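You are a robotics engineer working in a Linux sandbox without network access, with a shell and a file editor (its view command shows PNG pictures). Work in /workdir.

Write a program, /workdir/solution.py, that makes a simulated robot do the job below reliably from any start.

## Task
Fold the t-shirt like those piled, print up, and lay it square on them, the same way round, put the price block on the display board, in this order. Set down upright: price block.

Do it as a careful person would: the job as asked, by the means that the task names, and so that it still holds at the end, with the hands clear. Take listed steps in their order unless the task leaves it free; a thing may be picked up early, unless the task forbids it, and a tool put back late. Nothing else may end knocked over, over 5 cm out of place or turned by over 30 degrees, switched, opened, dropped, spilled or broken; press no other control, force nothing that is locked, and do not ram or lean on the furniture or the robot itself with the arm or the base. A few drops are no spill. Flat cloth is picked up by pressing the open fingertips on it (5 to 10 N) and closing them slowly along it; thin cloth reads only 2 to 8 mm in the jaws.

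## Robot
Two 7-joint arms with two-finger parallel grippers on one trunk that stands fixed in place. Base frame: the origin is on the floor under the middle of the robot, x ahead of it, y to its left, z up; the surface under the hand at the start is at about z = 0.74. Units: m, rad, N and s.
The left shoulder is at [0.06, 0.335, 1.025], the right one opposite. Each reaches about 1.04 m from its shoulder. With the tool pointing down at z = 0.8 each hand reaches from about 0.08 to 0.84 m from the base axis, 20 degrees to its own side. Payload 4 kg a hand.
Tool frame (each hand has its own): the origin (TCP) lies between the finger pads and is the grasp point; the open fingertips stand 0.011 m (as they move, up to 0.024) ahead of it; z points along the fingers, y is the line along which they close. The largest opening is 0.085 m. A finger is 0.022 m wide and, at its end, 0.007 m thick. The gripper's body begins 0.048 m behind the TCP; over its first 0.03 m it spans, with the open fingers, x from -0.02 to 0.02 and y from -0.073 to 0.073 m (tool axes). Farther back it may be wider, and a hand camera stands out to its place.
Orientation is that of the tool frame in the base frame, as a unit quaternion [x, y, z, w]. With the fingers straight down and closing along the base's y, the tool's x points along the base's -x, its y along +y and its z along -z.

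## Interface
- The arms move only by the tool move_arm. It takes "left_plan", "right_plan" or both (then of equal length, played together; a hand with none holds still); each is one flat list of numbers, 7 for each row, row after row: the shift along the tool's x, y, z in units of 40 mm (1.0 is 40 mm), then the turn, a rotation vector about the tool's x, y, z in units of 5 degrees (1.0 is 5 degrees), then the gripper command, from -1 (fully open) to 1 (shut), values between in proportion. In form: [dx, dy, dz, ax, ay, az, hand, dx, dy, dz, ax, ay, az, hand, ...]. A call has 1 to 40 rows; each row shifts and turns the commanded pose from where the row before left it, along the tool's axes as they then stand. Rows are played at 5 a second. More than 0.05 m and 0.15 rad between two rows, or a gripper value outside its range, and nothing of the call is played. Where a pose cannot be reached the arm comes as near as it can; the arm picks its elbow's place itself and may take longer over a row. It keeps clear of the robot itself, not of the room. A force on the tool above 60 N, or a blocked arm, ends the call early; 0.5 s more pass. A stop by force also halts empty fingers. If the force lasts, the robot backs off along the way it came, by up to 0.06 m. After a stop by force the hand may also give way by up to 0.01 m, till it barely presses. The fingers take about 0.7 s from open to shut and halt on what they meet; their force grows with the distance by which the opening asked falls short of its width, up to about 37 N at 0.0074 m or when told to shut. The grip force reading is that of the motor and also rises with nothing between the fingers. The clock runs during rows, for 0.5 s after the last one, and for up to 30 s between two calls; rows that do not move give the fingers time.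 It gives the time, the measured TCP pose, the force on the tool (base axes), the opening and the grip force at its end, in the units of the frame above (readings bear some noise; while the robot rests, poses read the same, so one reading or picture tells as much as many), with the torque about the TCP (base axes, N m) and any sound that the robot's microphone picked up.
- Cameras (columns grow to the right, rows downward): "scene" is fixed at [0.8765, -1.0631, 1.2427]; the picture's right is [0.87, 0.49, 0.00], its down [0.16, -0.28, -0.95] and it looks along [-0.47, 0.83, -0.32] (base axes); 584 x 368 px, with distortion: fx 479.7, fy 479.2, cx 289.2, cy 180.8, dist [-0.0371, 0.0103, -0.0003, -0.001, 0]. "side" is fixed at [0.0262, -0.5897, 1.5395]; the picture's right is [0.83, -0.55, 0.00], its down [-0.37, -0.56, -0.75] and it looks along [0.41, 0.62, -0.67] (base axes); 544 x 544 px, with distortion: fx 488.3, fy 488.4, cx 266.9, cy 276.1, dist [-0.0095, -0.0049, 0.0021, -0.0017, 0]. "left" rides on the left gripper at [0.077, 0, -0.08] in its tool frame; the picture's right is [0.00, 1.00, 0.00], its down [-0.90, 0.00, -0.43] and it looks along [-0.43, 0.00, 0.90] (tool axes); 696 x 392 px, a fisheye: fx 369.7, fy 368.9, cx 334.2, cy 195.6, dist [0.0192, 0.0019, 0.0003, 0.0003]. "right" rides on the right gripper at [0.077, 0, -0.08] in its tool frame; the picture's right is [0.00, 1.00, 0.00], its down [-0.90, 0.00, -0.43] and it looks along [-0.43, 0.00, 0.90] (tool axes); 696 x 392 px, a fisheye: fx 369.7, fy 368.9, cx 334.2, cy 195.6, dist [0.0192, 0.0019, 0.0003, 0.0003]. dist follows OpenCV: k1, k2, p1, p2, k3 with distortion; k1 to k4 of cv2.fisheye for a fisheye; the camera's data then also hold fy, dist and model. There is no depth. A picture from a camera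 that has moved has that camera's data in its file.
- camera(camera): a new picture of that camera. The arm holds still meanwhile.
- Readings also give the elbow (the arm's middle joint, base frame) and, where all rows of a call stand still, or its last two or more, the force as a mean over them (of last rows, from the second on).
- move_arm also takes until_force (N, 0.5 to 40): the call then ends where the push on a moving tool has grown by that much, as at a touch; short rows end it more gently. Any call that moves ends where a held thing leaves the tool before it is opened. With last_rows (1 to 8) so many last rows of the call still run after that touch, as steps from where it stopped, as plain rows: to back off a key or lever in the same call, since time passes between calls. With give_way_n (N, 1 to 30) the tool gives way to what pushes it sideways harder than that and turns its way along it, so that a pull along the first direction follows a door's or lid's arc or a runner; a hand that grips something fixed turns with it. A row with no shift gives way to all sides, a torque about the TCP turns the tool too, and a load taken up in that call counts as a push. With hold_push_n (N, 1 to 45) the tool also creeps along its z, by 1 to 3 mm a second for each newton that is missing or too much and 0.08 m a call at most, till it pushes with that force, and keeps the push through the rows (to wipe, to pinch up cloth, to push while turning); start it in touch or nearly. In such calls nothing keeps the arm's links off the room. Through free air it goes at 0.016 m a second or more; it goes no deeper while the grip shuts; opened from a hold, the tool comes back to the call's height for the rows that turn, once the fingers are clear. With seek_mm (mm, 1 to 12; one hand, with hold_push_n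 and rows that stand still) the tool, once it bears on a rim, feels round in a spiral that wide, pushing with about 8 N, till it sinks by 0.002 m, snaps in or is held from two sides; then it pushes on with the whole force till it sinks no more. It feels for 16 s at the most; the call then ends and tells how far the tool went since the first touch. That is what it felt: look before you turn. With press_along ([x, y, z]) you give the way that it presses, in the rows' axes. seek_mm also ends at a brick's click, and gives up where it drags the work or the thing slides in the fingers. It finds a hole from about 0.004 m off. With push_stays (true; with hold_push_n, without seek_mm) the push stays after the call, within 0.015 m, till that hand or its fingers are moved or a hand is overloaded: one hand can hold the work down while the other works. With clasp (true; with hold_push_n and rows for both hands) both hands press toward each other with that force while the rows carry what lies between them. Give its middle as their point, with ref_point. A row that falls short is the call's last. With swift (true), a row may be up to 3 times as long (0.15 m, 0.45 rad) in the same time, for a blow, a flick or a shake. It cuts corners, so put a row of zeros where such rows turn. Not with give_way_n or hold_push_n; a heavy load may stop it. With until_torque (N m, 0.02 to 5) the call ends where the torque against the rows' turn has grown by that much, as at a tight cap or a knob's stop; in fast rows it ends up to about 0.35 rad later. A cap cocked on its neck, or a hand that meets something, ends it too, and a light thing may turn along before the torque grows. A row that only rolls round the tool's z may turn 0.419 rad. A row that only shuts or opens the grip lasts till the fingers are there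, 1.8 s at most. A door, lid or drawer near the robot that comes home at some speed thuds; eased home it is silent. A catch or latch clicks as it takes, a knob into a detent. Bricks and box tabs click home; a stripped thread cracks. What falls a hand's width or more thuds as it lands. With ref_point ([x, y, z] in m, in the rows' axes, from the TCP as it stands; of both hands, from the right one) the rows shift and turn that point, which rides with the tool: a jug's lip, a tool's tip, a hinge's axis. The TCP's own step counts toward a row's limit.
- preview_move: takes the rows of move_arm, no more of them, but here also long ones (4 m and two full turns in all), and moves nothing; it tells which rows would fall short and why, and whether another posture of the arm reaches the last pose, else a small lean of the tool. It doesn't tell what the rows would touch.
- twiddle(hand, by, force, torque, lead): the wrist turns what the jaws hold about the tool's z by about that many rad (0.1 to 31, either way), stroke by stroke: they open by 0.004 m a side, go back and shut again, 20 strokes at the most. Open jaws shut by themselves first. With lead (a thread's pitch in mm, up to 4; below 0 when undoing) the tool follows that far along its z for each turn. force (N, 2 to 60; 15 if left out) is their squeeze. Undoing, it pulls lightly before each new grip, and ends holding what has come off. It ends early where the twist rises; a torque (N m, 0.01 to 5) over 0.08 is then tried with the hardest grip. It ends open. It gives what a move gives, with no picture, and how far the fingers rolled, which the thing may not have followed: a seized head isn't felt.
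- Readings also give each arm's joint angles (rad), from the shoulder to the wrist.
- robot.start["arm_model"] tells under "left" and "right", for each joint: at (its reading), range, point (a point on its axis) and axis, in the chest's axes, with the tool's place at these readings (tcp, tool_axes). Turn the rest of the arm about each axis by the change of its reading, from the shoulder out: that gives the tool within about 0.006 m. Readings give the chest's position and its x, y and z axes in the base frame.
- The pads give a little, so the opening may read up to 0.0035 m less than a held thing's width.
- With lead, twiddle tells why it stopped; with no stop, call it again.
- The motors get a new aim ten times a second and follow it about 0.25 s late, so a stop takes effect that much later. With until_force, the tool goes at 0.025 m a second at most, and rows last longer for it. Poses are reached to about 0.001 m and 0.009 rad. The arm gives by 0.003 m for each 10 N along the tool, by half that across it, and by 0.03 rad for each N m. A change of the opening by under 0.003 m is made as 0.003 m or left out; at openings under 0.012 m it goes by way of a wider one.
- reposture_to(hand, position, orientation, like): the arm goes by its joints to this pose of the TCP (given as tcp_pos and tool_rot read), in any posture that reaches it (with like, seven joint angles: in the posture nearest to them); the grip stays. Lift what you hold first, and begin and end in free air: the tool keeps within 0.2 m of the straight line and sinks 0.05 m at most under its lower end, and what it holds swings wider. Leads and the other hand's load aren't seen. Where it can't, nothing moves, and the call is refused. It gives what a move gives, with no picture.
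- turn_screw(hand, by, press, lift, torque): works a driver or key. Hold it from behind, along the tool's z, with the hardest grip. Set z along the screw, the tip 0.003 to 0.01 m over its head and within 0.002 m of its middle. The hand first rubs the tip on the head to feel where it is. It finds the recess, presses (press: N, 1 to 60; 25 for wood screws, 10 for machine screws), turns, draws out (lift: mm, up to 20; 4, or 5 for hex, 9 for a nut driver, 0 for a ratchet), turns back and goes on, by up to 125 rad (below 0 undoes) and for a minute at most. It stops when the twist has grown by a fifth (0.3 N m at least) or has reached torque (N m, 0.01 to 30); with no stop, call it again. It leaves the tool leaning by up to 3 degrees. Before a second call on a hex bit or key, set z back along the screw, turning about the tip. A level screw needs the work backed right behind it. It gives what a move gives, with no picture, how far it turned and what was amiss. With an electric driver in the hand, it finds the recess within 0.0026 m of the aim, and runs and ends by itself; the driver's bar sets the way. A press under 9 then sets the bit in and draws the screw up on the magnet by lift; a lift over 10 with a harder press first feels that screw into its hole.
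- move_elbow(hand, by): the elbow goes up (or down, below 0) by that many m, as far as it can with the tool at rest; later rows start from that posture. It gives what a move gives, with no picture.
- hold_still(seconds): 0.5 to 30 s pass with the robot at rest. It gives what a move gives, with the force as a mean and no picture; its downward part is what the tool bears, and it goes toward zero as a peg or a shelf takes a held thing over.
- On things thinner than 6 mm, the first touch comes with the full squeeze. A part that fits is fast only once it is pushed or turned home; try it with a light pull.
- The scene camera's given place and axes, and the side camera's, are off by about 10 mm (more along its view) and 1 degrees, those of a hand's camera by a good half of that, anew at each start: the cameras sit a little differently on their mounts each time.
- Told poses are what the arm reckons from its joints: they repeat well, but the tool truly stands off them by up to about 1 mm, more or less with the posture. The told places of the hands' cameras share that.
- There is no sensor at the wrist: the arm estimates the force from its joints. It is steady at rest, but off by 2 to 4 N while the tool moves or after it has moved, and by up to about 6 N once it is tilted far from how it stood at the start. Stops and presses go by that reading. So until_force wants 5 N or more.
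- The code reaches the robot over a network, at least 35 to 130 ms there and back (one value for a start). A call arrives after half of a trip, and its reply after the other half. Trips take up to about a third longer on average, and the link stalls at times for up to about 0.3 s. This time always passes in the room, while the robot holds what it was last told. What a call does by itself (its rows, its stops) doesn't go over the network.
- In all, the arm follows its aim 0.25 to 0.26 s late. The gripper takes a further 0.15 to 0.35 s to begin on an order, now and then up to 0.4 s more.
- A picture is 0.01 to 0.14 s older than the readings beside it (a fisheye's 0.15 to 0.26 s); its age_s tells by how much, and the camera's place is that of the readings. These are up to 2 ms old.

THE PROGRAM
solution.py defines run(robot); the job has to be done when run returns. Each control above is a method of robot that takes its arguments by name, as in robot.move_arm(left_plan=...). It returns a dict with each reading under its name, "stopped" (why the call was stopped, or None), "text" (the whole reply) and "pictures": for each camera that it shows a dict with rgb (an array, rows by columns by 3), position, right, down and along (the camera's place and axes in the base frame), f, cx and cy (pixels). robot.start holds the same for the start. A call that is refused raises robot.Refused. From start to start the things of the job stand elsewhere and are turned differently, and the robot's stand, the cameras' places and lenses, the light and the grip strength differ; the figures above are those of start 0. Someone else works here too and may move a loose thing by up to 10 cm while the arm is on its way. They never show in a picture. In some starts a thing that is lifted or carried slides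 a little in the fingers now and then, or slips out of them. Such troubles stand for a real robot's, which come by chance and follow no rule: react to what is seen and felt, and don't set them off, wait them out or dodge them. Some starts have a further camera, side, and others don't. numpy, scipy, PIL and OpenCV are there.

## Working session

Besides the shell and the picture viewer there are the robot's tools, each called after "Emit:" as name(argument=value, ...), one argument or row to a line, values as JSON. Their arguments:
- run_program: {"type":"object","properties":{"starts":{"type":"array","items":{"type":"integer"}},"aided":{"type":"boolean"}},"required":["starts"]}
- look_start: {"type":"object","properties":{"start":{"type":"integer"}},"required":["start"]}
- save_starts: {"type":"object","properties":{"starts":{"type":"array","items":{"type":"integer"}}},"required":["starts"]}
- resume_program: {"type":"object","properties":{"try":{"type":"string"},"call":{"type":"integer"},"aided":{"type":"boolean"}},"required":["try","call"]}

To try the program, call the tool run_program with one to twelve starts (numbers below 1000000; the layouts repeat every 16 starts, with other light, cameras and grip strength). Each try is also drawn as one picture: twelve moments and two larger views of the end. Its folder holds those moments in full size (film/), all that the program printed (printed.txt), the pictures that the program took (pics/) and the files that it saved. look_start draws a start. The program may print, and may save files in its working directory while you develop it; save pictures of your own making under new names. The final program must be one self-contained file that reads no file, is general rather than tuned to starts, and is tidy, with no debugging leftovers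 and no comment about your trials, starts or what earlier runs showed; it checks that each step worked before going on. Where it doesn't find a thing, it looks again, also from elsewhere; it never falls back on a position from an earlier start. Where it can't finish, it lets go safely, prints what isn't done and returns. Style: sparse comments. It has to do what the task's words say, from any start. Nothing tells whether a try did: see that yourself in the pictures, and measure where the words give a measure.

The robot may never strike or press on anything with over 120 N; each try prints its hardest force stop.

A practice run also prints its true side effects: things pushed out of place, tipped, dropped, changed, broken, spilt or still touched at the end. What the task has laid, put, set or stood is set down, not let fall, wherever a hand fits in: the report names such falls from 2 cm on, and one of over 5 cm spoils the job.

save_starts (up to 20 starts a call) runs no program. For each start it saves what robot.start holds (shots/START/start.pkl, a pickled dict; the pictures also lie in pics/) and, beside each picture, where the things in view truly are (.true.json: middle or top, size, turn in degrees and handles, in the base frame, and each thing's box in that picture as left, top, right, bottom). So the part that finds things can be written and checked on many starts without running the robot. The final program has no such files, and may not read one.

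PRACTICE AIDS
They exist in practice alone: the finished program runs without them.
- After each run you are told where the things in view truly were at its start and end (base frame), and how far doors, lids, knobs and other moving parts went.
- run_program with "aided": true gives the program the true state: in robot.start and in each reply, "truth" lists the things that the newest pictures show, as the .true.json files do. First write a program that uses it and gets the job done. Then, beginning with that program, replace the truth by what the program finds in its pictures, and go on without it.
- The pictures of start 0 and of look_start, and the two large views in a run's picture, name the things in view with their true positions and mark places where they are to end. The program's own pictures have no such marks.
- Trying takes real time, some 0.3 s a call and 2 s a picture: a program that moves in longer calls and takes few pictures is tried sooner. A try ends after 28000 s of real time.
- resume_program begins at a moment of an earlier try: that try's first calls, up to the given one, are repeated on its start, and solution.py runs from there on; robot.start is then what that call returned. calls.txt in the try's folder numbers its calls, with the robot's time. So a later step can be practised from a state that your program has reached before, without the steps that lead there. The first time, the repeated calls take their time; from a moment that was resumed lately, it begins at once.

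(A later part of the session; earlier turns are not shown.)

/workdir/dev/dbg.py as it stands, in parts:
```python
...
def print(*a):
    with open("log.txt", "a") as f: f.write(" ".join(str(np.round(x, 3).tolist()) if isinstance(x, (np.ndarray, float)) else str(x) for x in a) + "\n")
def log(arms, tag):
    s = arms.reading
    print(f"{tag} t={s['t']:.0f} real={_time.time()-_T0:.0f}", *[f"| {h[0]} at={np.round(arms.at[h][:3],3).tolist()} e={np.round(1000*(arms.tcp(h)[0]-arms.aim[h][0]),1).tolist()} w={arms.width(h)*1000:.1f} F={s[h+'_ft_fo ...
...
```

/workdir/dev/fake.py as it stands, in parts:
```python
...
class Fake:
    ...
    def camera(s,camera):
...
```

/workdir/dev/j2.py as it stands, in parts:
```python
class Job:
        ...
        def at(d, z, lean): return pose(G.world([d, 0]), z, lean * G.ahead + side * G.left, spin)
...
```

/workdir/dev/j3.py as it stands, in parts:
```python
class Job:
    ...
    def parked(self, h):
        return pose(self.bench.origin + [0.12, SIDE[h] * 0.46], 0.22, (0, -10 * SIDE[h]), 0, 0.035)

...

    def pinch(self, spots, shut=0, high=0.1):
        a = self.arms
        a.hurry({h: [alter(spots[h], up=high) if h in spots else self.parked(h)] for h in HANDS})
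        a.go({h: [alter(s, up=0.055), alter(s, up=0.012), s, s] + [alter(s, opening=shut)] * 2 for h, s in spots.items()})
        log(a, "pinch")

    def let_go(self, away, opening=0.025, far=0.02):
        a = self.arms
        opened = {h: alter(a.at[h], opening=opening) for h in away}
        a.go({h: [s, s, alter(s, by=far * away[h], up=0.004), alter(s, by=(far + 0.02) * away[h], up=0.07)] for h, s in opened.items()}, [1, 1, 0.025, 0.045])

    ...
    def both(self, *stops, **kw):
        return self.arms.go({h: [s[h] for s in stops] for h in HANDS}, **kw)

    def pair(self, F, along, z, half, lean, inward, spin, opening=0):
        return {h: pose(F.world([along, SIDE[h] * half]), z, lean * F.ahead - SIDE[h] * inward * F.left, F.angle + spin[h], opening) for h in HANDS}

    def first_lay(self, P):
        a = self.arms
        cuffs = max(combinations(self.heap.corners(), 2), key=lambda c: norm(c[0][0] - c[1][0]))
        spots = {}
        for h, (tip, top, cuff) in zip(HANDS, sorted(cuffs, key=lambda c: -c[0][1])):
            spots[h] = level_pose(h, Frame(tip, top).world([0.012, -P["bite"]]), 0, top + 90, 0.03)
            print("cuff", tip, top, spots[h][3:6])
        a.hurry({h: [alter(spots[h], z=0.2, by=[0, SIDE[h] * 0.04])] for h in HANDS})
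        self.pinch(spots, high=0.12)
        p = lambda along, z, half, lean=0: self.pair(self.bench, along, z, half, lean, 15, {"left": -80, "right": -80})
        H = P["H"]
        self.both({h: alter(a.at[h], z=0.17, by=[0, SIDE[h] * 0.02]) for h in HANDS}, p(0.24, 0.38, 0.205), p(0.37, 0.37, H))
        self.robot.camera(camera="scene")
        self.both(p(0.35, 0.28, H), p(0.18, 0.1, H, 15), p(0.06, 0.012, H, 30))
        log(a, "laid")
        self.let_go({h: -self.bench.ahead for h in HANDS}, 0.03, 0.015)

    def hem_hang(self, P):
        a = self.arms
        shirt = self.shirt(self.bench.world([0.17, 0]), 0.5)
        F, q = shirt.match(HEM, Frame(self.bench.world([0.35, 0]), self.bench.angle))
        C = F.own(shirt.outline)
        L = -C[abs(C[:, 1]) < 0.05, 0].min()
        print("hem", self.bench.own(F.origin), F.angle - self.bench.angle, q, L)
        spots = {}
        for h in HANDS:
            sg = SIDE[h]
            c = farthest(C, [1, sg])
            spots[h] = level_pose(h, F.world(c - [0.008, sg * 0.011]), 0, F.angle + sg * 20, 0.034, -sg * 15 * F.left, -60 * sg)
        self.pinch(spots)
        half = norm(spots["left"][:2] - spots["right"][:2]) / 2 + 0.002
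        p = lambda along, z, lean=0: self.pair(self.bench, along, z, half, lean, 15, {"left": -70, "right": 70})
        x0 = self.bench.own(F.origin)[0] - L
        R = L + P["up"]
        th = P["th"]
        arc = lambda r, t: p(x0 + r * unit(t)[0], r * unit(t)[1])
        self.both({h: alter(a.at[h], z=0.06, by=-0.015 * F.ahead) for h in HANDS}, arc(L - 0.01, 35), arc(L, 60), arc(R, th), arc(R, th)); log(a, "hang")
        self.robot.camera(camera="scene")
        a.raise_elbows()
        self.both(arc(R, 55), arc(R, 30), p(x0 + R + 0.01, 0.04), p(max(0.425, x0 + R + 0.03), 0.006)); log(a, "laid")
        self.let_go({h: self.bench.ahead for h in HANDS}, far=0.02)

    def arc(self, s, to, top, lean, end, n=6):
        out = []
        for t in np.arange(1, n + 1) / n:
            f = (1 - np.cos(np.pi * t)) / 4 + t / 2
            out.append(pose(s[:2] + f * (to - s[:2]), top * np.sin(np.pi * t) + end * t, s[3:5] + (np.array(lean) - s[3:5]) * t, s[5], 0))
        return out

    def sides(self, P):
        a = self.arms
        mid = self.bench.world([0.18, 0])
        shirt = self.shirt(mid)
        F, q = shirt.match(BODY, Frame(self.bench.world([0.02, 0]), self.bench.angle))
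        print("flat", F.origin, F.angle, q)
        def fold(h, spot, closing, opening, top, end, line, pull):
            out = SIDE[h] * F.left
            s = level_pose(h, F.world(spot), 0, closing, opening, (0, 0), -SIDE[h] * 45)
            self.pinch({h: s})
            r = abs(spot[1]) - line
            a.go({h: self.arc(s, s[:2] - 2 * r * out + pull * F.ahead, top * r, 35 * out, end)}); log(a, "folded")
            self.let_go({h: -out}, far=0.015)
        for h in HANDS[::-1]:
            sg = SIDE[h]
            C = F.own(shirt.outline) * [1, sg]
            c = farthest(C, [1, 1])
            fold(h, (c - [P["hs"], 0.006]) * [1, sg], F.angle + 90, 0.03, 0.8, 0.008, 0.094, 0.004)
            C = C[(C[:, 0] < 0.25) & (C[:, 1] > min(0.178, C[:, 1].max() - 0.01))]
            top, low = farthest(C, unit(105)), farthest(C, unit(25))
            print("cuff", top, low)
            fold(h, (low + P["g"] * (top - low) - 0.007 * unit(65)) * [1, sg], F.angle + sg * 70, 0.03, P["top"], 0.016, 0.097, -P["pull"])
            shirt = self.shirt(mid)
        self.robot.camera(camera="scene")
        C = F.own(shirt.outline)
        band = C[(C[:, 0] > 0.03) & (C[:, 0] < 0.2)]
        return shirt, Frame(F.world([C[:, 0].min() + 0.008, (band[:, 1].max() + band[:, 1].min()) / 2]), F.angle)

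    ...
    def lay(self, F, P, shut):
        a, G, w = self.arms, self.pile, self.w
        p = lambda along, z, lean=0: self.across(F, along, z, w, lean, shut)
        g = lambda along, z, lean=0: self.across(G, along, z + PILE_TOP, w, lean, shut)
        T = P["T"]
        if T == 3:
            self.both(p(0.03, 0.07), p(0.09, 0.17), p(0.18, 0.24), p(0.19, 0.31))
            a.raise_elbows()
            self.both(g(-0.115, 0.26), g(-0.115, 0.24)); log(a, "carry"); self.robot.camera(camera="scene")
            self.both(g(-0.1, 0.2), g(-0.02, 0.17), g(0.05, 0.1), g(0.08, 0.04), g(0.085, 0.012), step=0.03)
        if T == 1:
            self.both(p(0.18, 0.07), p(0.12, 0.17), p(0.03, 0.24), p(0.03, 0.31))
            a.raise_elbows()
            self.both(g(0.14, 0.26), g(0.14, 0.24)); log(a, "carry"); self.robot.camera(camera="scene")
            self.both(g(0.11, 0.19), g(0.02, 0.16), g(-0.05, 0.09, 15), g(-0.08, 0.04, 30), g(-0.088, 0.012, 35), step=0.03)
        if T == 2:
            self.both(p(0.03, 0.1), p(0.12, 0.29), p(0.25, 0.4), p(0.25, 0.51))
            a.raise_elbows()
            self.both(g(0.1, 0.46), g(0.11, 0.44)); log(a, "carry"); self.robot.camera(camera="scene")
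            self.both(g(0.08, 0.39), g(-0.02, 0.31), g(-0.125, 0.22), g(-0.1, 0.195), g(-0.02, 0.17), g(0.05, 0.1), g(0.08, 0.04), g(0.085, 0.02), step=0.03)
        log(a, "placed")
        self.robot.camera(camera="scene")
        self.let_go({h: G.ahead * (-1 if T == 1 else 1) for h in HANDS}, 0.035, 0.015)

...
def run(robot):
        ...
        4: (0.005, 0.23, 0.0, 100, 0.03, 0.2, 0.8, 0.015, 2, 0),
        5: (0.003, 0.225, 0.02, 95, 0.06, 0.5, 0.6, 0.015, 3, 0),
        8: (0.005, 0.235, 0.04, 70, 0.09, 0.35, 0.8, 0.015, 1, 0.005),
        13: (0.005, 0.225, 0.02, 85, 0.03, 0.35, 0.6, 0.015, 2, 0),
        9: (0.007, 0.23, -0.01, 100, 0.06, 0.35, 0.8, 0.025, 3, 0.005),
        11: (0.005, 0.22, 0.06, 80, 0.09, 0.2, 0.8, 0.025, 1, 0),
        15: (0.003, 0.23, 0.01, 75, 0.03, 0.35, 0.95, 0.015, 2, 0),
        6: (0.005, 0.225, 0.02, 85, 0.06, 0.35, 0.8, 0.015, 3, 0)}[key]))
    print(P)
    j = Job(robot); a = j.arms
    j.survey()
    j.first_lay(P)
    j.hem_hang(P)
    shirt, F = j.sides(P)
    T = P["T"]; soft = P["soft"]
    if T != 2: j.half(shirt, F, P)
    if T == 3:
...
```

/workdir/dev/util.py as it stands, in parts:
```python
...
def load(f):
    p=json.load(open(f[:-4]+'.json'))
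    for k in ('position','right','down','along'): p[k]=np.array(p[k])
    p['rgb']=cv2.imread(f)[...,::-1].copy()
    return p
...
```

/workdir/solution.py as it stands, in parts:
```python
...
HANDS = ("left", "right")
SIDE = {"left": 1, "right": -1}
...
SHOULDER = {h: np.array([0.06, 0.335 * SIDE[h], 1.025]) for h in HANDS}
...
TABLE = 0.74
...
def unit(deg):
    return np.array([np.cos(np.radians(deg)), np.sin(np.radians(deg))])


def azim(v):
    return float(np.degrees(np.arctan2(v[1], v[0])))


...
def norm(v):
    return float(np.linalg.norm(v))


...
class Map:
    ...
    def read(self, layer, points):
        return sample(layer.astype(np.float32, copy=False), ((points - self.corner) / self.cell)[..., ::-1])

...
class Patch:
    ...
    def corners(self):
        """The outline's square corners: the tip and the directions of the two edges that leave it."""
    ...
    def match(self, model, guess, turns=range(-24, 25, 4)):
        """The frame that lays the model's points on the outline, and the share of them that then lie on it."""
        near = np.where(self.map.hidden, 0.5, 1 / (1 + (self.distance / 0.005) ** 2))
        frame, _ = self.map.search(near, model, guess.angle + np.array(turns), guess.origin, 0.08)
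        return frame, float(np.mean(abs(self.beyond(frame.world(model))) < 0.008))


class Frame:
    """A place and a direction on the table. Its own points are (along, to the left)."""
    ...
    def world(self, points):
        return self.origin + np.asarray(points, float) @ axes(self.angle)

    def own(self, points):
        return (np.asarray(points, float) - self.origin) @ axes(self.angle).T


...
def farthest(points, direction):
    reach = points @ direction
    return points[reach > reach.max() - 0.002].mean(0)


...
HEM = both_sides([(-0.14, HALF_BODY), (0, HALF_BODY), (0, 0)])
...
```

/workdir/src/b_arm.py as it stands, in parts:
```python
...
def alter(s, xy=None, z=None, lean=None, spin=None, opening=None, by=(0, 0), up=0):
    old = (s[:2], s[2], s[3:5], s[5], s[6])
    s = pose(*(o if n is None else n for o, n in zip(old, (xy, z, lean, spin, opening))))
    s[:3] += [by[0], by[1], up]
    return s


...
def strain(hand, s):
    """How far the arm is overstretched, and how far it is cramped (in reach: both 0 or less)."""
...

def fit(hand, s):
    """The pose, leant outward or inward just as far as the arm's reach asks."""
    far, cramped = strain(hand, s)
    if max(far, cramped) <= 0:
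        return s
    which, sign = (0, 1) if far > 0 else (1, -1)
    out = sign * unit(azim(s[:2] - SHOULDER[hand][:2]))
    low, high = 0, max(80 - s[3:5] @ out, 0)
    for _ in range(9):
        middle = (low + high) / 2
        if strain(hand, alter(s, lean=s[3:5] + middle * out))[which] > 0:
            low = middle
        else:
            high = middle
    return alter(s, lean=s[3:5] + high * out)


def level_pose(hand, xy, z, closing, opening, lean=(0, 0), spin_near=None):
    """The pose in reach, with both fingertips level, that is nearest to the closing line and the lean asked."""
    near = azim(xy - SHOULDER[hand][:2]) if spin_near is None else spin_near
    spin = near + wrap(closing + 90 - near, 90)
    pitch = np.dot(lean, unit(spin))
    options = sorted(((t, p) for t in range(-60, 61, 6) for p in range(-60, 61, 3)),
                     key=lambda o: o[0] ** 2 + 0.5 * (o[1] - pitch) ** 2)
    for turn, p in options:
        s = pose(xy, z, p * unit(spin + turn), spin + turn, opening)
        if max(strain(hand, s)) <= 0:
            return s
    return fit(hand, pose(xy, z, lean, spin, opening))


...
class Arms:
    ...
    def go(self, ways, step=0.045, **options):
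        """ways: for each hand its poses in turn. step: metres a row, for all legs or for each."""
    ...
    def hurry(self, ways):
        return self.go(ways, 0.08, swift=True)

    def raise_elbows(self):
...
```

View /tmp/m1.jpg

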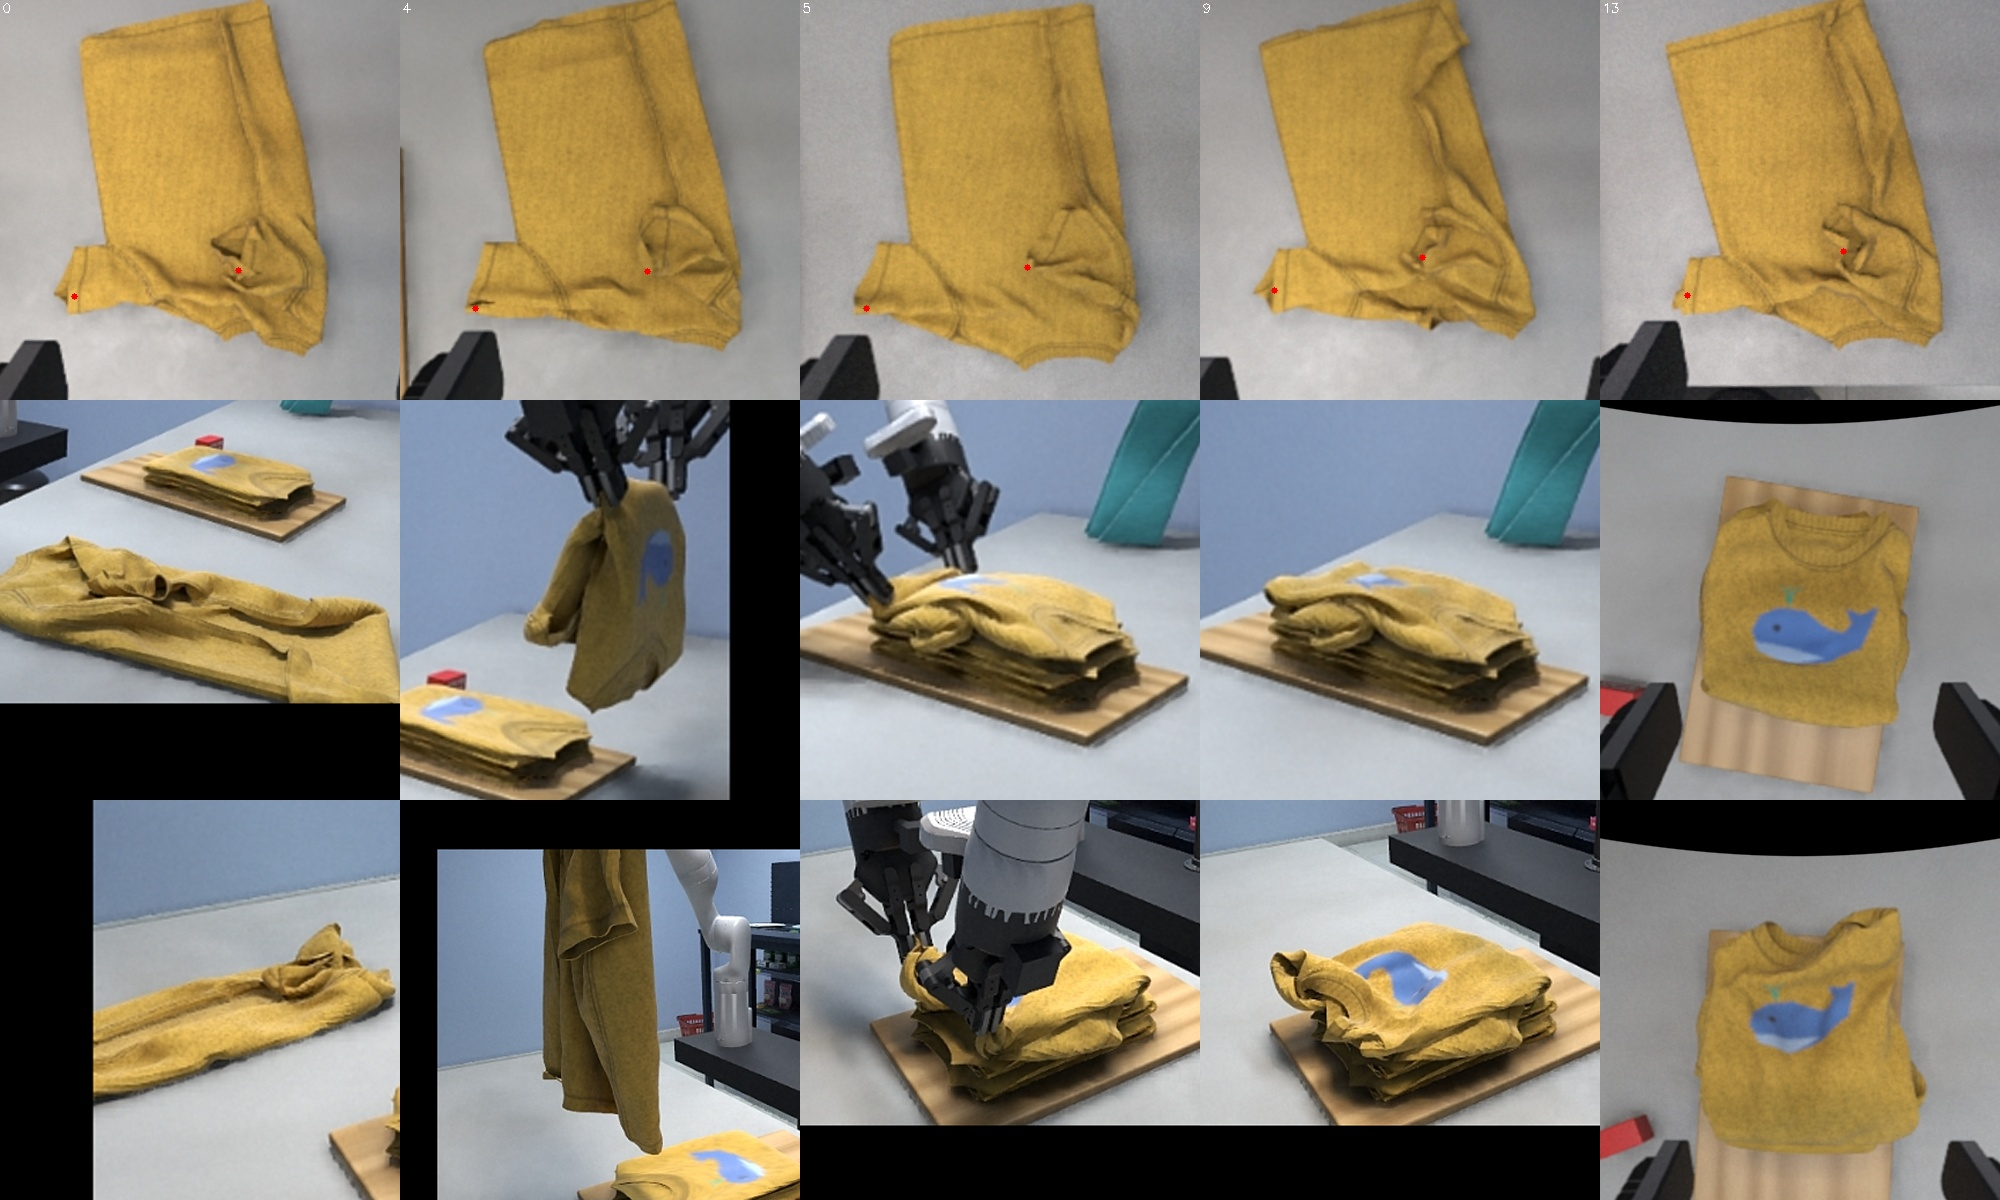

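```bash
cd /workdir && python3 -c "
import pickle
s=pickle.load(open('shots/0/start.pkl','rb')); print(s['arm_model']['right']['range'])"; grep -E "^(regrip|carry|placed|packet|flat|half)" runs/009_start{11,5,15}/log.txt | cut -c14-250
```

```text
[[-3.05433, 3.05433], [-2.19911, 2.19911], [-3.05433, 3.05433], [0.03491, 2.53073], [-3.05433, 3.05433], [-2.04204, 2.04204], [-3.05433, 3.05433]]
t11/log.txt:flat [0.443, -0.209] 9.163 0.706
t11/log.txt:half t=103 real=1085 | l at=[0.505, -0.122, 0.02] e=[-0.0, -0.1, -0.5] w=2.9 F=[-0.3, -1.6, 2.4] el=1.31 o=[34, -20, -81] | r at=[0.529, -0.27, 0.02] e=[0.6, -0.3, 0.2] w=3.5 F=[-1.1, 0.7, 3.2] el=1.26 o=[26, 29, 99]
t11/log.txt:packet [-0.003, -0.135] [0.216, 0.141]
t11/log.txt:carry t=121 real=1329 | l at=[0.735, 0.303, 0.293] e=[0.2, -0.2, -2.0] w=3.8 F=[-0.8, -0.5, 1.0] el=1.28 o=[9, -25, -98] | r at=[0.713, 0.144, 0.293] e=[0.4, 0.4, -2.0] w=5.8 F=[2.7, 0.6, -0.3] el=1.27 o=[15, 33, 82]
t11/log.txt:placed t=125 real=1409 | l at=[0.51, 0.335, 0.065] e=[0.3, -0.3, -1.9] w=3.5 F=[-1.9, -0.9, 3.1] el=1.28 o=[31, -30, -98] | r at=[0.487, 0.176, 0.065] e=[0.1, -1.1, -1.1] w=5.8 F=[2.3, 1.7, 5.5] el=1.29 o=[38, 20, 82]
t5/log.txt:flat [0.421, -0.146] 6.488 0.822
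t5/log.txt:half t=113 real=1119 | l at=[0.463, -0.086, 0.02] e=[1.1, 0.2, 0.2] w=3.0 F=[0.9, 0.8, 0.7] el=1.33 o=[13, -24, -84] | r at=[0.477, -0.21, 0.02] e=[0.6, 0.7, 0.3] w=3.0 F=[0.8, -1.3, -1.1] el=1.34 o=[7, 26, 96]
t5/log.txt:regrip t=117 real=1213 | l at=[0.458, -0.087, 0.0] e=[3.4, -0.7, 7.4] w=4.9 F=[1.7, -0.2, 12.4] el=1.31 o=[3, -25, -84] | r at=[0.472, -0.211, 0.0] e=[2.1, 0.3, 6.0] w=6.8 F=[-1.1, -0.9, 16.8] el=1.32 o=[-3, 25, 96]
t5/log.txt:carry t=124 real=1312 | l at=[0.471, 0.35, 0.293] e=[1.3, -1.2, -0.4] w=4.2 F=[1.9, -0.8, 2.1] el=1.42 o=[2, -25, -86] | r at=[0.48, 0.226, 0.293] e=[1.3, 0.2, 0.4] w=6.5 F=[0.2, -0.4, -2.2] el=1.33 o=[-2, 25, 94]
t5/log.txt:placed t=127 real=1366 | l at=[0.671, 0.364, 0.065] e=[1.0, -1.2, 0.2] w=4.2 F=[1.5, -0.1, 1.3] el=1.26 o=[2, -25, -86] | r at=[0.68, 0.24, 0.065] e=[1.9, -0.6, 2.0] w=6.5 F=[0.3, -0.3, 1.8] el=1.16 o=[7, 33, 94]
t15/log.txt:flat [0.412, -0.132] 5.42 0.706
t15/log.txt:carry t=105 real=987 | l at=[0.641, 0.363, 0.493] e=[1.9, -1.7, 1.2] w=2.0 F=[0.2, -0.9, 1.6] el=1.36 o=[20, -24, -92] | r at=[0.636, 0.223, 0.493] e=[2.2, -0.3, -0.2] w=5.6 F=[0.4, -0.2, -2.0] el=1.35 o=[23, 46, 88]
t15/log.txt:placed t=111 real=1096 | l at=[0.616, 0.364, 0.073] e=[2.1, -0.4, 1.8] w=2.0 F=[0.1, 0.5, 1.7] el=1.22 o=[-1, -25, -92] | r at=[0.611, 0.224, 0.073] e=[1.4, 0.8, -0.2] w=5.2 F=[0.0, 0.5, 0.3] el=1.19 o=[1, 25, 88]
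```

```bash
cd /workdir && python3 - <<'E'
s=open('src/b_arm.py').read()
a=s.index('def fit(hand, s):'); b=s.index('def level_pose')
s=s[:a]+'''def fit(hand, s):
    """The pose, leant outward or inward just as far as the arm's reach asks, and drawn in if that won't do."""
    far, cramped = strain(hand, s)
    if max(far, cramped) <= 0:
        return s
    out = s[:3] + [0, 0, TABLE] - SHOULDER[hand]
    if far > 0:
        which, utmost = 0, unit(azim(out)) * azim([-out[2], norm(out[:2])])
    else:
        which, utmost = 1, s[3:5] - 70 * unit(azim(out))
    low, high = s[3:5], utmost
    for _ in range(9):
        middle = (low + high) / 2
        if strain(hand, alter(s, lean=middle))[which] > 0:
            low = middle
        else:
            high = middle
    s = alter(s, lean=high)
    return alter(s, by=-unit(azim(out)) * max(strain(hand, s)[0] - 0.015, 0))


'''+s[b:]
open('src/b_arm.py','w').write(s)
s=open('dev/j3.py').read()
a=s.index('    def pinch('); b=s.index('    def let_go')
s=s[:a]+'''    def pinch(self, spots, shut=0, approach=True):
        a = self.arms
        if approach:
            a.hurry({h: [alter(spots[h], up=0.1) if h in spots else self.parked(h)] for h in HANDS})
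        a.raise_elbows()
        a.go({h: [alter(s, up=0.055), alter(s, up=0.012), s, s] + [alter(s, opening=shut)] * 2 for h, s in spots.items()})
        log(a, "pinch")

'''+s[b:]
a=s.index('    def first_lay('); b=s.index('    def arc(')
s=s[:a]+'''    def first_lay(self, P):
        a = self.arms
        cuffs = max(combinations(self.heap.corners(), 2), key=lambda c: norm(c[0][0] - c[1][0]))
        L, R = (Frame(*c[:2]) for c in sorted(cuffs, key=lambda c: -c[0][1]))
        sL = level_pose("left", L.world([0.012, -0.005]), 0, L.angle + 90, 0.03)
        sR = level_pose("right", R.world([0.005, -0.011]), 0, R.angle - P["rc"], 0.03, (0, 0), -130)
        a.hurry({"left": [alter(sL, z=0.2, by=[0, 0.08]), alter(sL, z=0.1, by=[0, 0.02])], "right": [alter(sR, z=0.2, by=[0, -0.1])]})
        self.pinch({"left": sL}, approach=False)
        self.pinch({"right": sR}, approach=False)
        def p(along, z, half, lean=0):
            q = self.pair(self.bench, along, z, half, lean, 15, {"left": -85, "right": P["rs"]})
            q["right"][3:5] += 20 * self.bench.left
            return q
        H = P["H"]
        self.both({"left": alter(a.at["left"], z=0.13, by=[0, 0.06]), "right": alter(a.at["right"], z=0.15, spin=sR[5] + 100)}, p(0.24, 0.38, 0.205), p(0.35, 0.37, H))
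        self.both(p(0.33, 0.28, H), p(0.16, 0.1, H, 15), p(0.04, 0.012, H, 30))
        log(a, "laid")
        self.let_go({h: -self.bench.ahead for h in HANDS}, 0.03, 0.015)

    def hem_hang(self, P):
        a = self.arms
        shirt = self.shirt(self.bench.world([0.13, 0]), 0.5)
        F, q = shirt.match(HEM, Frame(self.bench.world([0.33, 0]), self.bench.angle))
        C = F.own(shirt.outline)
        print("hem", self.bench.own(F.origin), F.angle - self.bench.angle, q)
        spots = {}
        for h in HANDS:
            sg = SIDE[h]
            c = farthest(C, [1, sg])
            spots[h] = level_pose(h, F.world(c - [0.006, sg * 0.011]), 0, F.angle + sg * 15, 0.032, -sg * 15 * F.left, -60 * sg)
        self.pinch(spots)
        half = norm(spots["left"][:2] - spots["right"][:2]) / 2 + 0.002
        p = lambda along, z, lean=0: self.pair(self.bench, along, z, half, lean, 15, {"left": -P["hc"], "right": P["hc"]})
        lift = {h: alter(a.at[h], z=0.06, by=-0.015 * F.ahead) for h in HANDS}
        if P["up"] == 0: self.both(lift, p(0.12, 0.27), p(0.02, 0.47, 10), p(-0.05, 0.47, 10))
        else: self.both(lift, p(0.24, 0.25), p(0.2, 0.47, 10), p(-0.03, 0.47, 10))
        log(a, "hang")
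        self.robot.camera(camera="scene")
        a.raise_elbows()
        self.both(p(-0.04, 0.41, 10), p(0.06, 0.28), p(0.27, 0.09), p(0.38, 0.03), p(0.425, 0.006)); log(a, "laid")
        self.let_go({h: self.bench.ahead for h in HANDS}, far=0.025)

'''+s[b:]
s=s.replace('0.8, 0.008, 0.094, 0.004','0.8, 0.008, 0.098, 0.004').replace('P["top"], 0.016, 0.097, -P["pull"]','P["top"], 0.014, P["line"], -P["pull"]').replace('P["hs"]','0.025')
s=s.replace('''            self.let_go({h: -out}, far=0.015)''','''            self.let_go({h: -out}, far=P["wipe"] if pull < 0 else 0.015)''')
a=s.index('        if T == 1:\n            self.both(p(0.18'); b=s.index('        if T == 2:\n            self.both(p(0.03, 0.1)')
s=s[:a]+'''        if T == 1:
            self.both(p(0.18, 0.07), p(0.12, 0.17), p(0.05, 0.24), p(0.05, 0.3))
            a.raise_elbows()
            self.both(g(0.15, 0.26, 20), g(0.15, 0.215, 20)); log(a, "carry"); self.robot.camera(camera="scene")
            self.both(g(0.13, 0.18, 20), g(0.03, 0.155, 25), g(-0.05, 0.09, 35), g(-0.078, 0.04, 40), g(-0.085, 0.012, 40), step=0.03)
'''+s[b:]
a=s.index('    names = '); b=s.index('    print(P)')
s=s[:a]+'''    names = "rc rs H hc up g top pull line wipe T soft".split()
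    P = dict(zip(names, {
        0: (0, 85, 0.225, 75, 0, 0.3, 0.8, 0.015, 0.094, 0.015, 3, 0),
        16: (15, 85, 0.228, 90, 1, 0.2, 0.8, 0.015, 0.09, 0.035, 1, 0),
        14: (0, 85, 0.228, 110, 0, 0.5, 0.8, 0.02, 0.094, 0.035, 1, 0),
        7: (15, 60, 0.225, 60, 1, 0.3, 0.8, 0.01, 0.09, 0.0, 2, 0.003),
        4: (0, 110, 0.228, 75, 1, 0.2, 0.7, 0.015, 0.094, 0.015, 2, 0),
        5: (0, 85, 0.222, 90, 0, 0.5, 0.7, 0.015, 0.09, 0.035, 3, 0.005),
        8: (15, 85, 0.23, 110, 1, 0.3, 0.8, 0.025, 0.094, 0.035, 1, 0.005),
        13: (0, 60, 0.225, 75, 0, 0.15, 0.8, 0.02, 0.094, 0.015, 2, 0),
        9: (0, 110, 0.225, 60, 0, 0.3, 0.8, 0.015, 0.09, 0.015, 1, 0),
        11: (15, 85, 0.225, 90, 0, 0.4, 0.8, 0.02, 0.094, 0.0, 1, 0),
        15: (0, 85, 0.228, 90, 1, 0.3, 0.7, 0.015, 0.094, 0.035, 2, 0),
        6: (0, 85, 0.225, 75, 1, 0.3, 0.8, 0.015, 0.094, 0.025, 1, 0)}[key]))
'''+s[b:]
open('dev/j3.py','w').write(s)
E
cat src/[abcd]_*.py dev/j3.py dev/dbg.py > solution.py
python3 dev/fake.py 0 16 14 4 | grep -E "Error|File|^carry|^placed" | sed 's/e=[^o]*o=/o=/g' | cut -c1-200
```

```text
carry t=90 real=1 | l at=[0.38, 0.34, 0.293] o=[8, -24, -72] | r at=[0.466, 0.077, 0.293] o=[-8, 24, 108]
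placed t=93 real=1 | l at=[0.57, 0.402, 0.065] o=[8, -24, -72] | r at=[0.656, 0.139, 0.065] o=[-3, 25, 108]
carry t=96 real=2 | l at=[0.653, 0.379, 0.268] o=[26, -19, -76] | r at=[0.693, 0.224, 0.268] o=[19, 32, 104]
placed t=99 real=2 | l at=[0.425, 0.321, 0.065] o=[12, -13, -76] | r at=[0.465, 0.166, 0.065] o=[32, 34, 104]
carry t=98 real=4 | l at=[0.698, 0.703, 0.268] o=[28, -12, -104] | r at=[0.653, 0.536, 0.268] o=[50, 74, 76]
placed t=101 real=4 | l at=[0.47, 0.758, 0.065] o=[33, -34, -104] | r at=[0.432, 0.603, 0.065] o=[32, 61, 76]
carry t=84 real=5 | l at=[0.646, 0.157, 0.493] o=[17, -26, -86] | r at=[0.655, 0.017, 0.493] o=[20, 32, 94]
placed t=90 real=5 | l at=[0.621, 0.156, 0.073] o=[2, -25, -86] | r at=[0.63, 0.016, 0.073] o=[-2, 25, 94]
```

Emit:
run_program(
  starts=[0,16,14,7,4,5,8,13,9,11,15,6],
  aided=true,
)

```text
start 0: the program ran to its end; ended at 62 s after 26 calls; force stops 0; side effects: none; picture: runs/010_start0/film.png
truly, at the start (base frame, m): yellow t-shirt middle [0.53, -0.367, 0.772], its own corners (two of the hem, then the upper outer ends) [[0.456, -0.396, 0.741], [0.523, -0.366, 0.741], [0.608, -0.445, 0.741], [0.454, -0.311, 0.741]], the middle of its top edge [0.617, -0.363, 0.745], 20% lying open; price block middle [0.403, 0.467, 0.758], turned -84.0 degrees; display board top [0.376, 0.209, 0.752], turned -74.0 degrees; folded yellow t-shirt middle [0.534, 0.253, 0.783], turned -73.0 degrees; folded yellow t-shirt middle [0.536, 0.256, 0.762], turned -74.0 degrees; display board middle [0.501, 0.245, 0.746], turned -74.0 degrees
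truly, at the end (base frame, m): yellow t-shirt middle [0.689, -0.183, 0.75], its own corners (two of the hem, then the upper outer ends) [[0.445, -0.145, 0.748], [0.604, -0.24, 0.742], [0.839, -0.314, 0.746], [0.721, -0.035, 0.741]], the middle of its top edge [0.768, -0.209, 0.742], 55% lying open; price block middle [0.403, 0.467, 0.758], turned -84.0 degrees; display board top [0.376, 0.209, 0.752], turned -74.0 degrees; folded yellow t-shirt middle [0.534, 0.253, 0.783], turned -73.0 degrees; folded yellow t-shirt middle [0.536, 0.256, 0.762], turned -74.0 degrees; display board middle [0.501, 0.245, 0.746], turned -74.0 degrees

start 16: the program ran to its end; ended at 153 s after 62 calls; force stops 0; side effects: none; picture: runs/010_start16/film.png
truly, at the start (base frame, m): yellow t-shirt middle [0.53, -0.367, 0.772], its own corners (two of the hem, then the upper outer ends) [[0.456, -0.396, 0.741], [0.523, -0.366, 0.741], [0.608, -0.445, 0.741], [0.454, -0.311, 0.741]], the middle of its top edge [0.617, -0.363, 0.745], 20% lying open; price block middle [0.403, 0.467, 0.758], turned -84.0 degrees; display board top [0.376, 0.209, 0.752], turned -74.0 degrees; folded yellow t-shirt middle [0.534, 0.253, 0.783], turned -73.0 degrees; folded yellow t-shirt middle [0.536, 0.256, 0.762], turned -74.0 degrees; display board middle [0.501, 0.245, 0.746], turned -74.0 degrees
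truly, at the end (base frame, m): yellow t-shirt middle [0.507, 0.24, 0.811], its own corners (two of the hem, then the upper outer ends) [[0.538, 0.352, 0.818], [0.589, 0.157, 0.805], [0.492, 0.256, 0.806], [0.495, 0.203, 0.804]], the middle of its top edge [0.609, 0.286, 0.795], 26% lying open; price block middle [0.403, 0.467, 0.758], turned -84.0 degrees; display board top [0.376, 0.209, 0.752], turned -74.0 degrees; folded yellow t-shirt middle [0.534, 0.253, 0.783], turned -73.0 degrees; folded yellow t-shirt middle [0.536, 0.256, 0.762], turned -74.0 degrees; display board middle [0.501, 0.245, 0.746], turned -74.0 degrees

start 14: the program ran to its end; ended at 166 s after 65 calls; force stops 0; side effects: none; picture: runs/010_start14/film.png
truly, at the start (base frame, m): yellow t-shirt middle [0.518, 0.024, 0.772], its own corners (two of the hem, then the upper outer ends) [[0.447, -0.013, 0.741], [0.51, 0.024, 0.741], [0.603, -0.046, 0.741], [0.436, 0.071, 0.741]], the middle of its top edge [0.604, 0.037, 0.745], 20% lying open; price block middle [0.414, 0.911, 0.758], turned -81.0 degrees; display board top [0.381, 0.712, 0.752], turned -105.0 degrees; folded yellow t-shirt middle [0.539, 0.667, 0.783], turned -105.0 degrees; folded yellow t-shirt middle [0.542, 0.669, 0.762], turned -106.0 degrees; display board middle [0.507, 0.678, 0.746], turned -105.0 degrees
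truly, at the end (base frame, m): yellow t-shirt middle [0.534, 0.667, 0.808], its own corners (two of the hem, then the upper outer ends) [[0.649, 0.745, 0.792], [0.554, 0.567, 0.795], [0.564, 0.671, 0.799], [0.581, 0.712, 0.798]], the middle of its top edge [0.643, 0.609, 0.793], 31% lying open; price block middle [0.414, 0.911, 0.758], turned -81.0 degrees; display board top [0.381, 0.712, 0.752], turned -105.0 degrees; folded yellow t-shirt middle [0.539, 0.667, 0.783], turned -105.0 degrees; folded yellow t-shirt middle [0.542, 0.669, 0.762], turned -106.0 degrees; display board middle [0.507, 0.678, 0.746], turned -105.0 degrees

start 7: the program ran to its end; ended at 135 s after 55 calls; force stops 1, the hardest at 74 N; side effects: none; picture: runs/010_start7/film.png
truly, at the start (base frame, m): yellow t-shirt middle [0.389, -0.446, 0.772], its own corners (two of the hem, then the upper outer ends) [[0.313, -0.467, 0.741], [0.382, -0.444, 0.741], [0.458, -0.532, 0.741], [0.32, -0.382, 0.741]], the middle of its top edge [0.476, -0.451, 0.745], 21% lying open; price block middle [0.358, 0.454, 0.758], turned -83.0 degrees; display board top [0.311, 0.197, 0.752], turned -93.0 degrees; folded yellow t-shirt middle [0.474, 0.187, 0.783], turned -92.0 degrees; folded yellow t-shirt middle [0.477, 0.19, 0.762], turned -94.0 degrees; display board middle [0.441, 0.191, 0.746], turned -93.0 degrees
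truly, at the end (base frame, m): yellow t-shirt middle [0.699, -0.273, 0.755], its own corners (two of the hem, then the upper outer ends) [[0.761, -0.285, 0.742], [0.699, -0.203, 0.741], [0.635, -0.375, 0.763], [0.689, -0.401, 0.741]], the middle of its top edge [0.588, -0.322, 0.747], 30% lying open; price block middle [0.358, 0.454, 0.758], turned -83.0 degrees; display board top [0.311, 0.197, 0.752], turned -93.0 degrees; folded yellow t-shirt middle [0.474, 0.187, 0.783], turned -92.0 degrees; folded yellow t-shirt middle [0.477, 0.19, 0.762], turned -94.0 degrees; display board middle [0.441, 0.191, 0.746], turned -93.0 degrees

start 4: the program ran to its end; ended at 145 s after 56 calls; force stops 0; side effects: none; picture: runs/010_start4/film.png
truly, at the start (base frame, m): yellow t-shirt middle [0.443, -0.579, 0.772], its own corners (two of the hem, then the upper outer ends) [[0.364, -0.569, 0.741], [0.437, -0.575, 0.741], [0.473, -0.685, 0.741], [0.403, -0.493, 0.741]], the middle of its top edge [0.521, -0.617, 0.745], 21% lying open; price block middle [0.411, 0.31, 0.758], turned -92.0 degrees; display board top [0.377, 0.084, 0.752], turned -88.0 degrees; folded yellow t-shirt middle [0.54, 0.087, 0.783], turned -88.0 degrees; display board middle [0.507, 0.088, 0.746], turned -88.0 degrees; folded yellow t-shirt middle [0.543, 0.09, 0.762], turned -89.0 degrees
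truly, at the end (base frame, m): yellow t-shirt middle [0.55, 0.056, 0.818], its own corners (two of the hem, then the upper outer ends) [[0.668, 0.122, 0.754], [0.645, 0.037, 0.802], [0.596, 0.093, 0.828], [0.48, 0.062, 0.802]], the middle of its top edge [0.577, 0.012, 0.822], 21% lying open; price block middle [0.411, 0.31, 0.758], turned -92.0 degrees; display board top [0.377, 0.084, 0.752], turned -88.0 degrees; folded yellow t-shirt middle [0.54, 0.087, 0.783], turned -88.0 degrees; folded yellow t-shirt middle [0.543, 0.09, 0.762], turned -89.0 degrees; display board middle [0.507, 0.088, 0.746], turned -88.0 degrees

start 5: the program ran to its end; ended at 138 s after 60 calls; force stops 0; side effects: none; picture: runs/010_start5/film.png
truly, at the start (base frame, m): yellow t-shirt middle [0.505, -0.268, 0.772], its own corners (two of the hem, then the upper outer ends) [[0.426, -0.275, 0.741], [0.498, -0.265, 0.741], [0.557, -0.365, 0.741], [0.448, -0.193, 0.741]], the middle of its top edge [0.589, -0.289, 0.745], 21% lying open; price block middle [0.472, 0.503, 0.758], turned -101.0 degrees; display board top [0.426, 0.291, 0.752], turned -88.0 degrees; folded yellow t-shirt middle [0.589, 0.295, 0.783], turned -87.0 degrees; folded yellow t-shirt middle [0.592, 0.299, 0.762], turned -88.0 degrees; display board middle [0.556, 0.296, 0.746], turned -88.0 degrees
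truly, at the end (base frame, m): yellow t-shirt middle [0.555, 0.26, 0.796], its own corners (two of the hem, then the upper outer ends) [[0.679, 0.378, 0.817], [0.686, 0.226, 0.82], [0.529, 0.216, 0.814], [0.448, 0.277, 0.763]], the middle of its top edge [0.468, 0.152, 0.742], 40% lying open; price block middle [0.472, 0.503, 0.758], turned -101.0 degrees; display board top [0.426, 0.291, 0.752], turned -88.0 degrees; folded yellow t-shirt middle [0.589, 0.296, 0.783], turned -87.0 degrees; folded yellow t-shirt middle [0.592, 0.299, 0.762], turned -88.0 degrees; display board middle [0.556, 0.296, 0.746], turned -88.0 degrees

start 8: the program ran to its end; ended at 177 s after 68 calls; force stops 0; side effects: none; picture: runs/010_start8/film.png
truly, at the start (base frame, m): yellow t-shirt middle [0.563, -0.428, 0.772], its own corners (two of the hem, then the upper outer ends) [[0.484, -0.43, 0.741], [0.557, -0.425, 0.741], [0.609, -0.529, 0.741], [0.511, -0.35, 0.741]], the middle of its top edge [0.647, -0.454, 0.745], 20% lying open; price block middle [0.456, 0.411, 0.758], turned -96.0 degrees; display board top [0.423, 0.177, 0.752], turned -83.0 degrees; folded yellow t-shirt middle [0.585, 0.196, 0.783], turned -82.0 degrees; display board middle [0.552, 0.194, 0.746], turned -83.0 degrees; folded yellow t-shirt middle [0.587, 0.2, 0.762], turned -83.0 degrees
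truly, at the end (base frame, m): yellow t-shirt middle [0.561, 0.195, 0.809], its own corners (two of the hem, then the upper outer ends) [[0.648, 0.272, 0.805], [0.628, 0.107, 0.795], [0.581, 0.146, 0.799], [0.582, 0.204, 0.807]], the middle of its top edge [0.679, 0.235, 0.795], 30% lying open; price block middle [0.456, 0.411, 0.758], turned -96.0 degrees; display board top [0.423, 0.177, 0.752], turned -83.0 degrees; folded yellow t-shirt middle [0.585, 0.196, 0.783], turned -82.0 degrees; folded yellow t-shirt middle [0.587, 0.2, 0.762], turned -83.0 degrees; display board middle [0.552, 0.194, 0.746], turned -83.0 degrees

start 13: the program ran to its end; ended at 156 s after 58 calls; force stops 0; side effects: none; picture: runs/010_start13/film.png
truly, at the start (base frame, m): yellow t-shirt middle [0.645, -0.473, 0.772], its own corners (two of the hem, then the upper outer ends) [[0.57, -0.448, 0.741], [0.64, -0.467, 0.741], [0.655, -0.583, 0.741], [0.623, -0.381, 0.741]], the middle of its top edge [0.715, -0.525, 0.745], 20% lying open; price block middle [0.534, 0.4, 0.758], turned -64.0 degrees; display board top [0.452, 0.15, 0.752], turned -85.0 degrees; folded yellow t-shirt middle [0.615, 0.161, 0.783], turned -84.0 degrees; folded yellow t-shirt middle [0.618, 0.165, 0.762], turned -86.0 degrees; display board middle [0.582, 0.161, 0.746], turned -85.0 degrees
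truly, at the end (base frame, m): yellow t-shirt middle [0.637, 0.147, 0.813], its own corners (two of the hem, then the upper outer ends) [[0.58, 0.261, 0.767], [0.761, 0.162, 0.757], [0.583, 0.087, 0.831], [0.72, 0.257, 0.771]], the middle of its top edge [0.74, 0.11, 0.819], 26% lying open; price block middle [0.534, 0.4, 0.758], turned -64.0 degrees; display board top [0.452, 0.15, 0.752], turned -85.0 degrees; folded yellow t-shirt middle [0.616, 0.161, 0.783], turned -84.0 degrees; folded yellow t-shirt middle [0.618, 0.165, 0.762], turned -86.0 degrees; display board middle [0.582, 0.161, 0.746], turned -85.0 degrees

start 9: the program ran to its end; ended at 158 s after 62 calls; force stops 0; side effects: none; picture: runs/010_start9/film.png
truly, at the start (base frame, m): yellow t-shirt middle [0.601, -0.461, 0.772], its own corners (two of the hem, then the upper outer ends) [[0.522, -0.471, 0.741], [0.594, -0.458, 0.741], [0.656, -0.556, 0.741], [0.541, -0.388, 0.741]], the middle of its top edge [0.686, -0.479, 0.745], 20% lying open; price block middle [0.585, 0.46, 0.758], turned -72.0 degrees; display board top [0.532, 0.229, 0.752], turned -103.0 degrees; folded yellow t-shirt middle [0.691, 0.191, 0.783], turned -102.0 degrees; display board middle [0.659, 0.2, 0.746], turned -103.0 degrees; folded yellow t-shirt middle [0.694, 0.193, 0.762], turned -103.0 degrees
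truly, at the end (base frame, m): yellow t-shirt middle [0.673, 0.195, 0.81], its own corners (two of the hem, then the upper outer ends) [[0.759, 0.288, 0.794], [0.714, 0.1, 0.795], [0.706, 0.195, 0.818], [0.691, 0.182, 0.809]], the middle of its top edge [0.804, 0.164, 0.794], 32% lying open; price block middle [0.585, 0.46, 0.758], turned -72.0 degrees; display board top [0.532, 0.229, 0.752], turned -103.0 degrees; folded yellow t-shirt middle [0.691, 0.191, 0.783], turned -102.0 degrees; folded yellow t-shirt middle [0.694, 0.193, 0.762], turned -103.0 degrees; display board middle [0.659, 0.2, 0.746], turned -103.0 degrees

start 11: the program ran to its end; ended at 164 s after 63 calls; force stops 0; side effects: none; picture: runs/010_start11/film.png
truly, at the start (base frame, m): yellow t-shirt middle [0.592, -0.377, 0.772], its own corners (two of the hem, then the upper outer ends) [[0.514, -0.394, 0.741], [0.584, -0.375, 0.741], [0.655, -0.467, 0.741], [0.526, -0.31, 0.741]], the middle of its top edge [0.678, -0.387, 0.745], 21% lying open; price block middle [0.478, 0.461, 0.758], turned -99.0 degrees; display board top [0.424, 0.271, 0.752], turned -99.0 degrees; folded yellow t-shirt middle [0.585, 0.242, 0.783], turned -99.0 degrees; folded yellow t-shirt middle [0.589, 0.245, 0.762], turned -100.0 degrees; display board middle [0.553, 0.25, 0.746], turned -99.0 degrees
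truly, at the end (base frame, m): yellow t-shirt middle [0.571, 0.243, 0.811], its own corners (two of the hem, then the upper outer ends) [[0.639, 0.299, 0.802], [0.599, 0.14, 0.793], [0.606, 0.243, 0.819], [0.59, 0.234, 0.801]], the middle of its top edge [0.704, 0.229, 0.793], 30% lying open; price block middle [0.478, 0.461, 0.758], turned -99.0 degrees; display board top [0.424, 0.271, 0.752], turned -99.0 degrees; folded yellow t-shirt middle [0.585, 0.242, 0.783], turned -99.0 degrees; folded yellow t-shirt middle [0.589, 0.245, 0.762], turned -100.0 degrees; display board middle [0.553, 0.25, 0.746], turned -99.0 degrees

start 15: the program ran to its end; ended at 135 s after 56 calls; force stops 0; side effects: none; picture: runs/010_start15/film.png
truly, at the start (base frame, m): yellow t-shirt middle [0.459, -0.403, 0.772], its own corners (two of the hem, then the upper outer ends) [[0.382, -0.422, 0.741], [0.452, -0.401, 0.741], [0.526, -0.491, 0.741], [0.391, -0.337, 0.741]], the middle of its top edge [0.546, -0.411, 0.745], 21% lying open; price block middle [0.43, 0.504, 0.758], turned -69.0 degrees; display board top [0.366, 0.309, 0.752], turned -93.0 degrees; folded yellow t-shirt middle [0.529, 0.298, 0.783], turned -93.0 degrees; folded yellow t-shirt middle [0.532, 0.301, 0.762], turned -94.0 degrees; display board middle [0.495, 0.302, 0.746], turned -93.0 degrees
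truly, at the end (base frame, m): yellow t-shirt middle [0.533, 0.304, 0.804], its own corners (two of the hem, then the upper outer ends) [[0.615, 0.414, 0.754], [0.643, 0.202, 0.785], [0.533, 0.325, 0.806], [0.481, 0.405, 0.785]], the middle of its top edge [0.644, 0.299, 0.796], 33% lying open; price block middle [0.43, 0.504, 0.758], turned -69.0 degrees; display board top [0.366, 0.309, 0.752], turned -93.0 degrees; folded yellow t-shirt middle [0.529, 0.298, 0.783], turned -93.0 degrees; folded yellow t-shirt middle [0.532, 0.301, 0.762], turned -94.0 degrees; display board middle [0.495, 0.302, 0.746], turned -93.0 degrees

start 6: the program ran to its end; ended at 157 s after 62 calls; force stops 0; side effects: none; picture: runs/010_start6/film.png
truly, at the start (base frame, m): yellow t-shirt middle [0.707, -0.388, 0.772], its own corners (two of the hem, then the upper outer ends) [[0.63, -0.367, 0.741], [0.701, -0.383, 0.741], [0.722, -0.497, 0.741], [0.679, -0.298, 0.741]], the middle of its top edge [0.779, -0.436, 0.745], 20% lying open; price block middle [0.599, 0.504, 0.758], turned -114.0 degrees; display board top [0.57, 0.258, 0.752], turned -95.0 degrees
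truly, at the end (base frame, m): yellow t-shirt middle [0.761, 0.228, 0.805], its own corners (two of the hem, then the upper outer ends) [[0.651, 0.175, 0.814], [0.773, 0.287, 0.824], [0.827, 0.2, 0.813], [0.836, 0.222, 0.799]], the middle of its top edge [0.866, 0.182, 0.776], 27% lying open; price block middle [0.599, 0.504, 0.758], turned -114.0 degrees; display board top [0.57, 0.258, 0.752], turned -95.0 degrees; folded yellow t-shirt middle [0.732, 0.241, 0.783], turned -95.0 degrees; folded yellow t-shirt middle [0.735, 0.243, 0.762], turned -96.0 degrees; display board middle [0.699, 0.246, 0.746], turned -95.0 degrees
```

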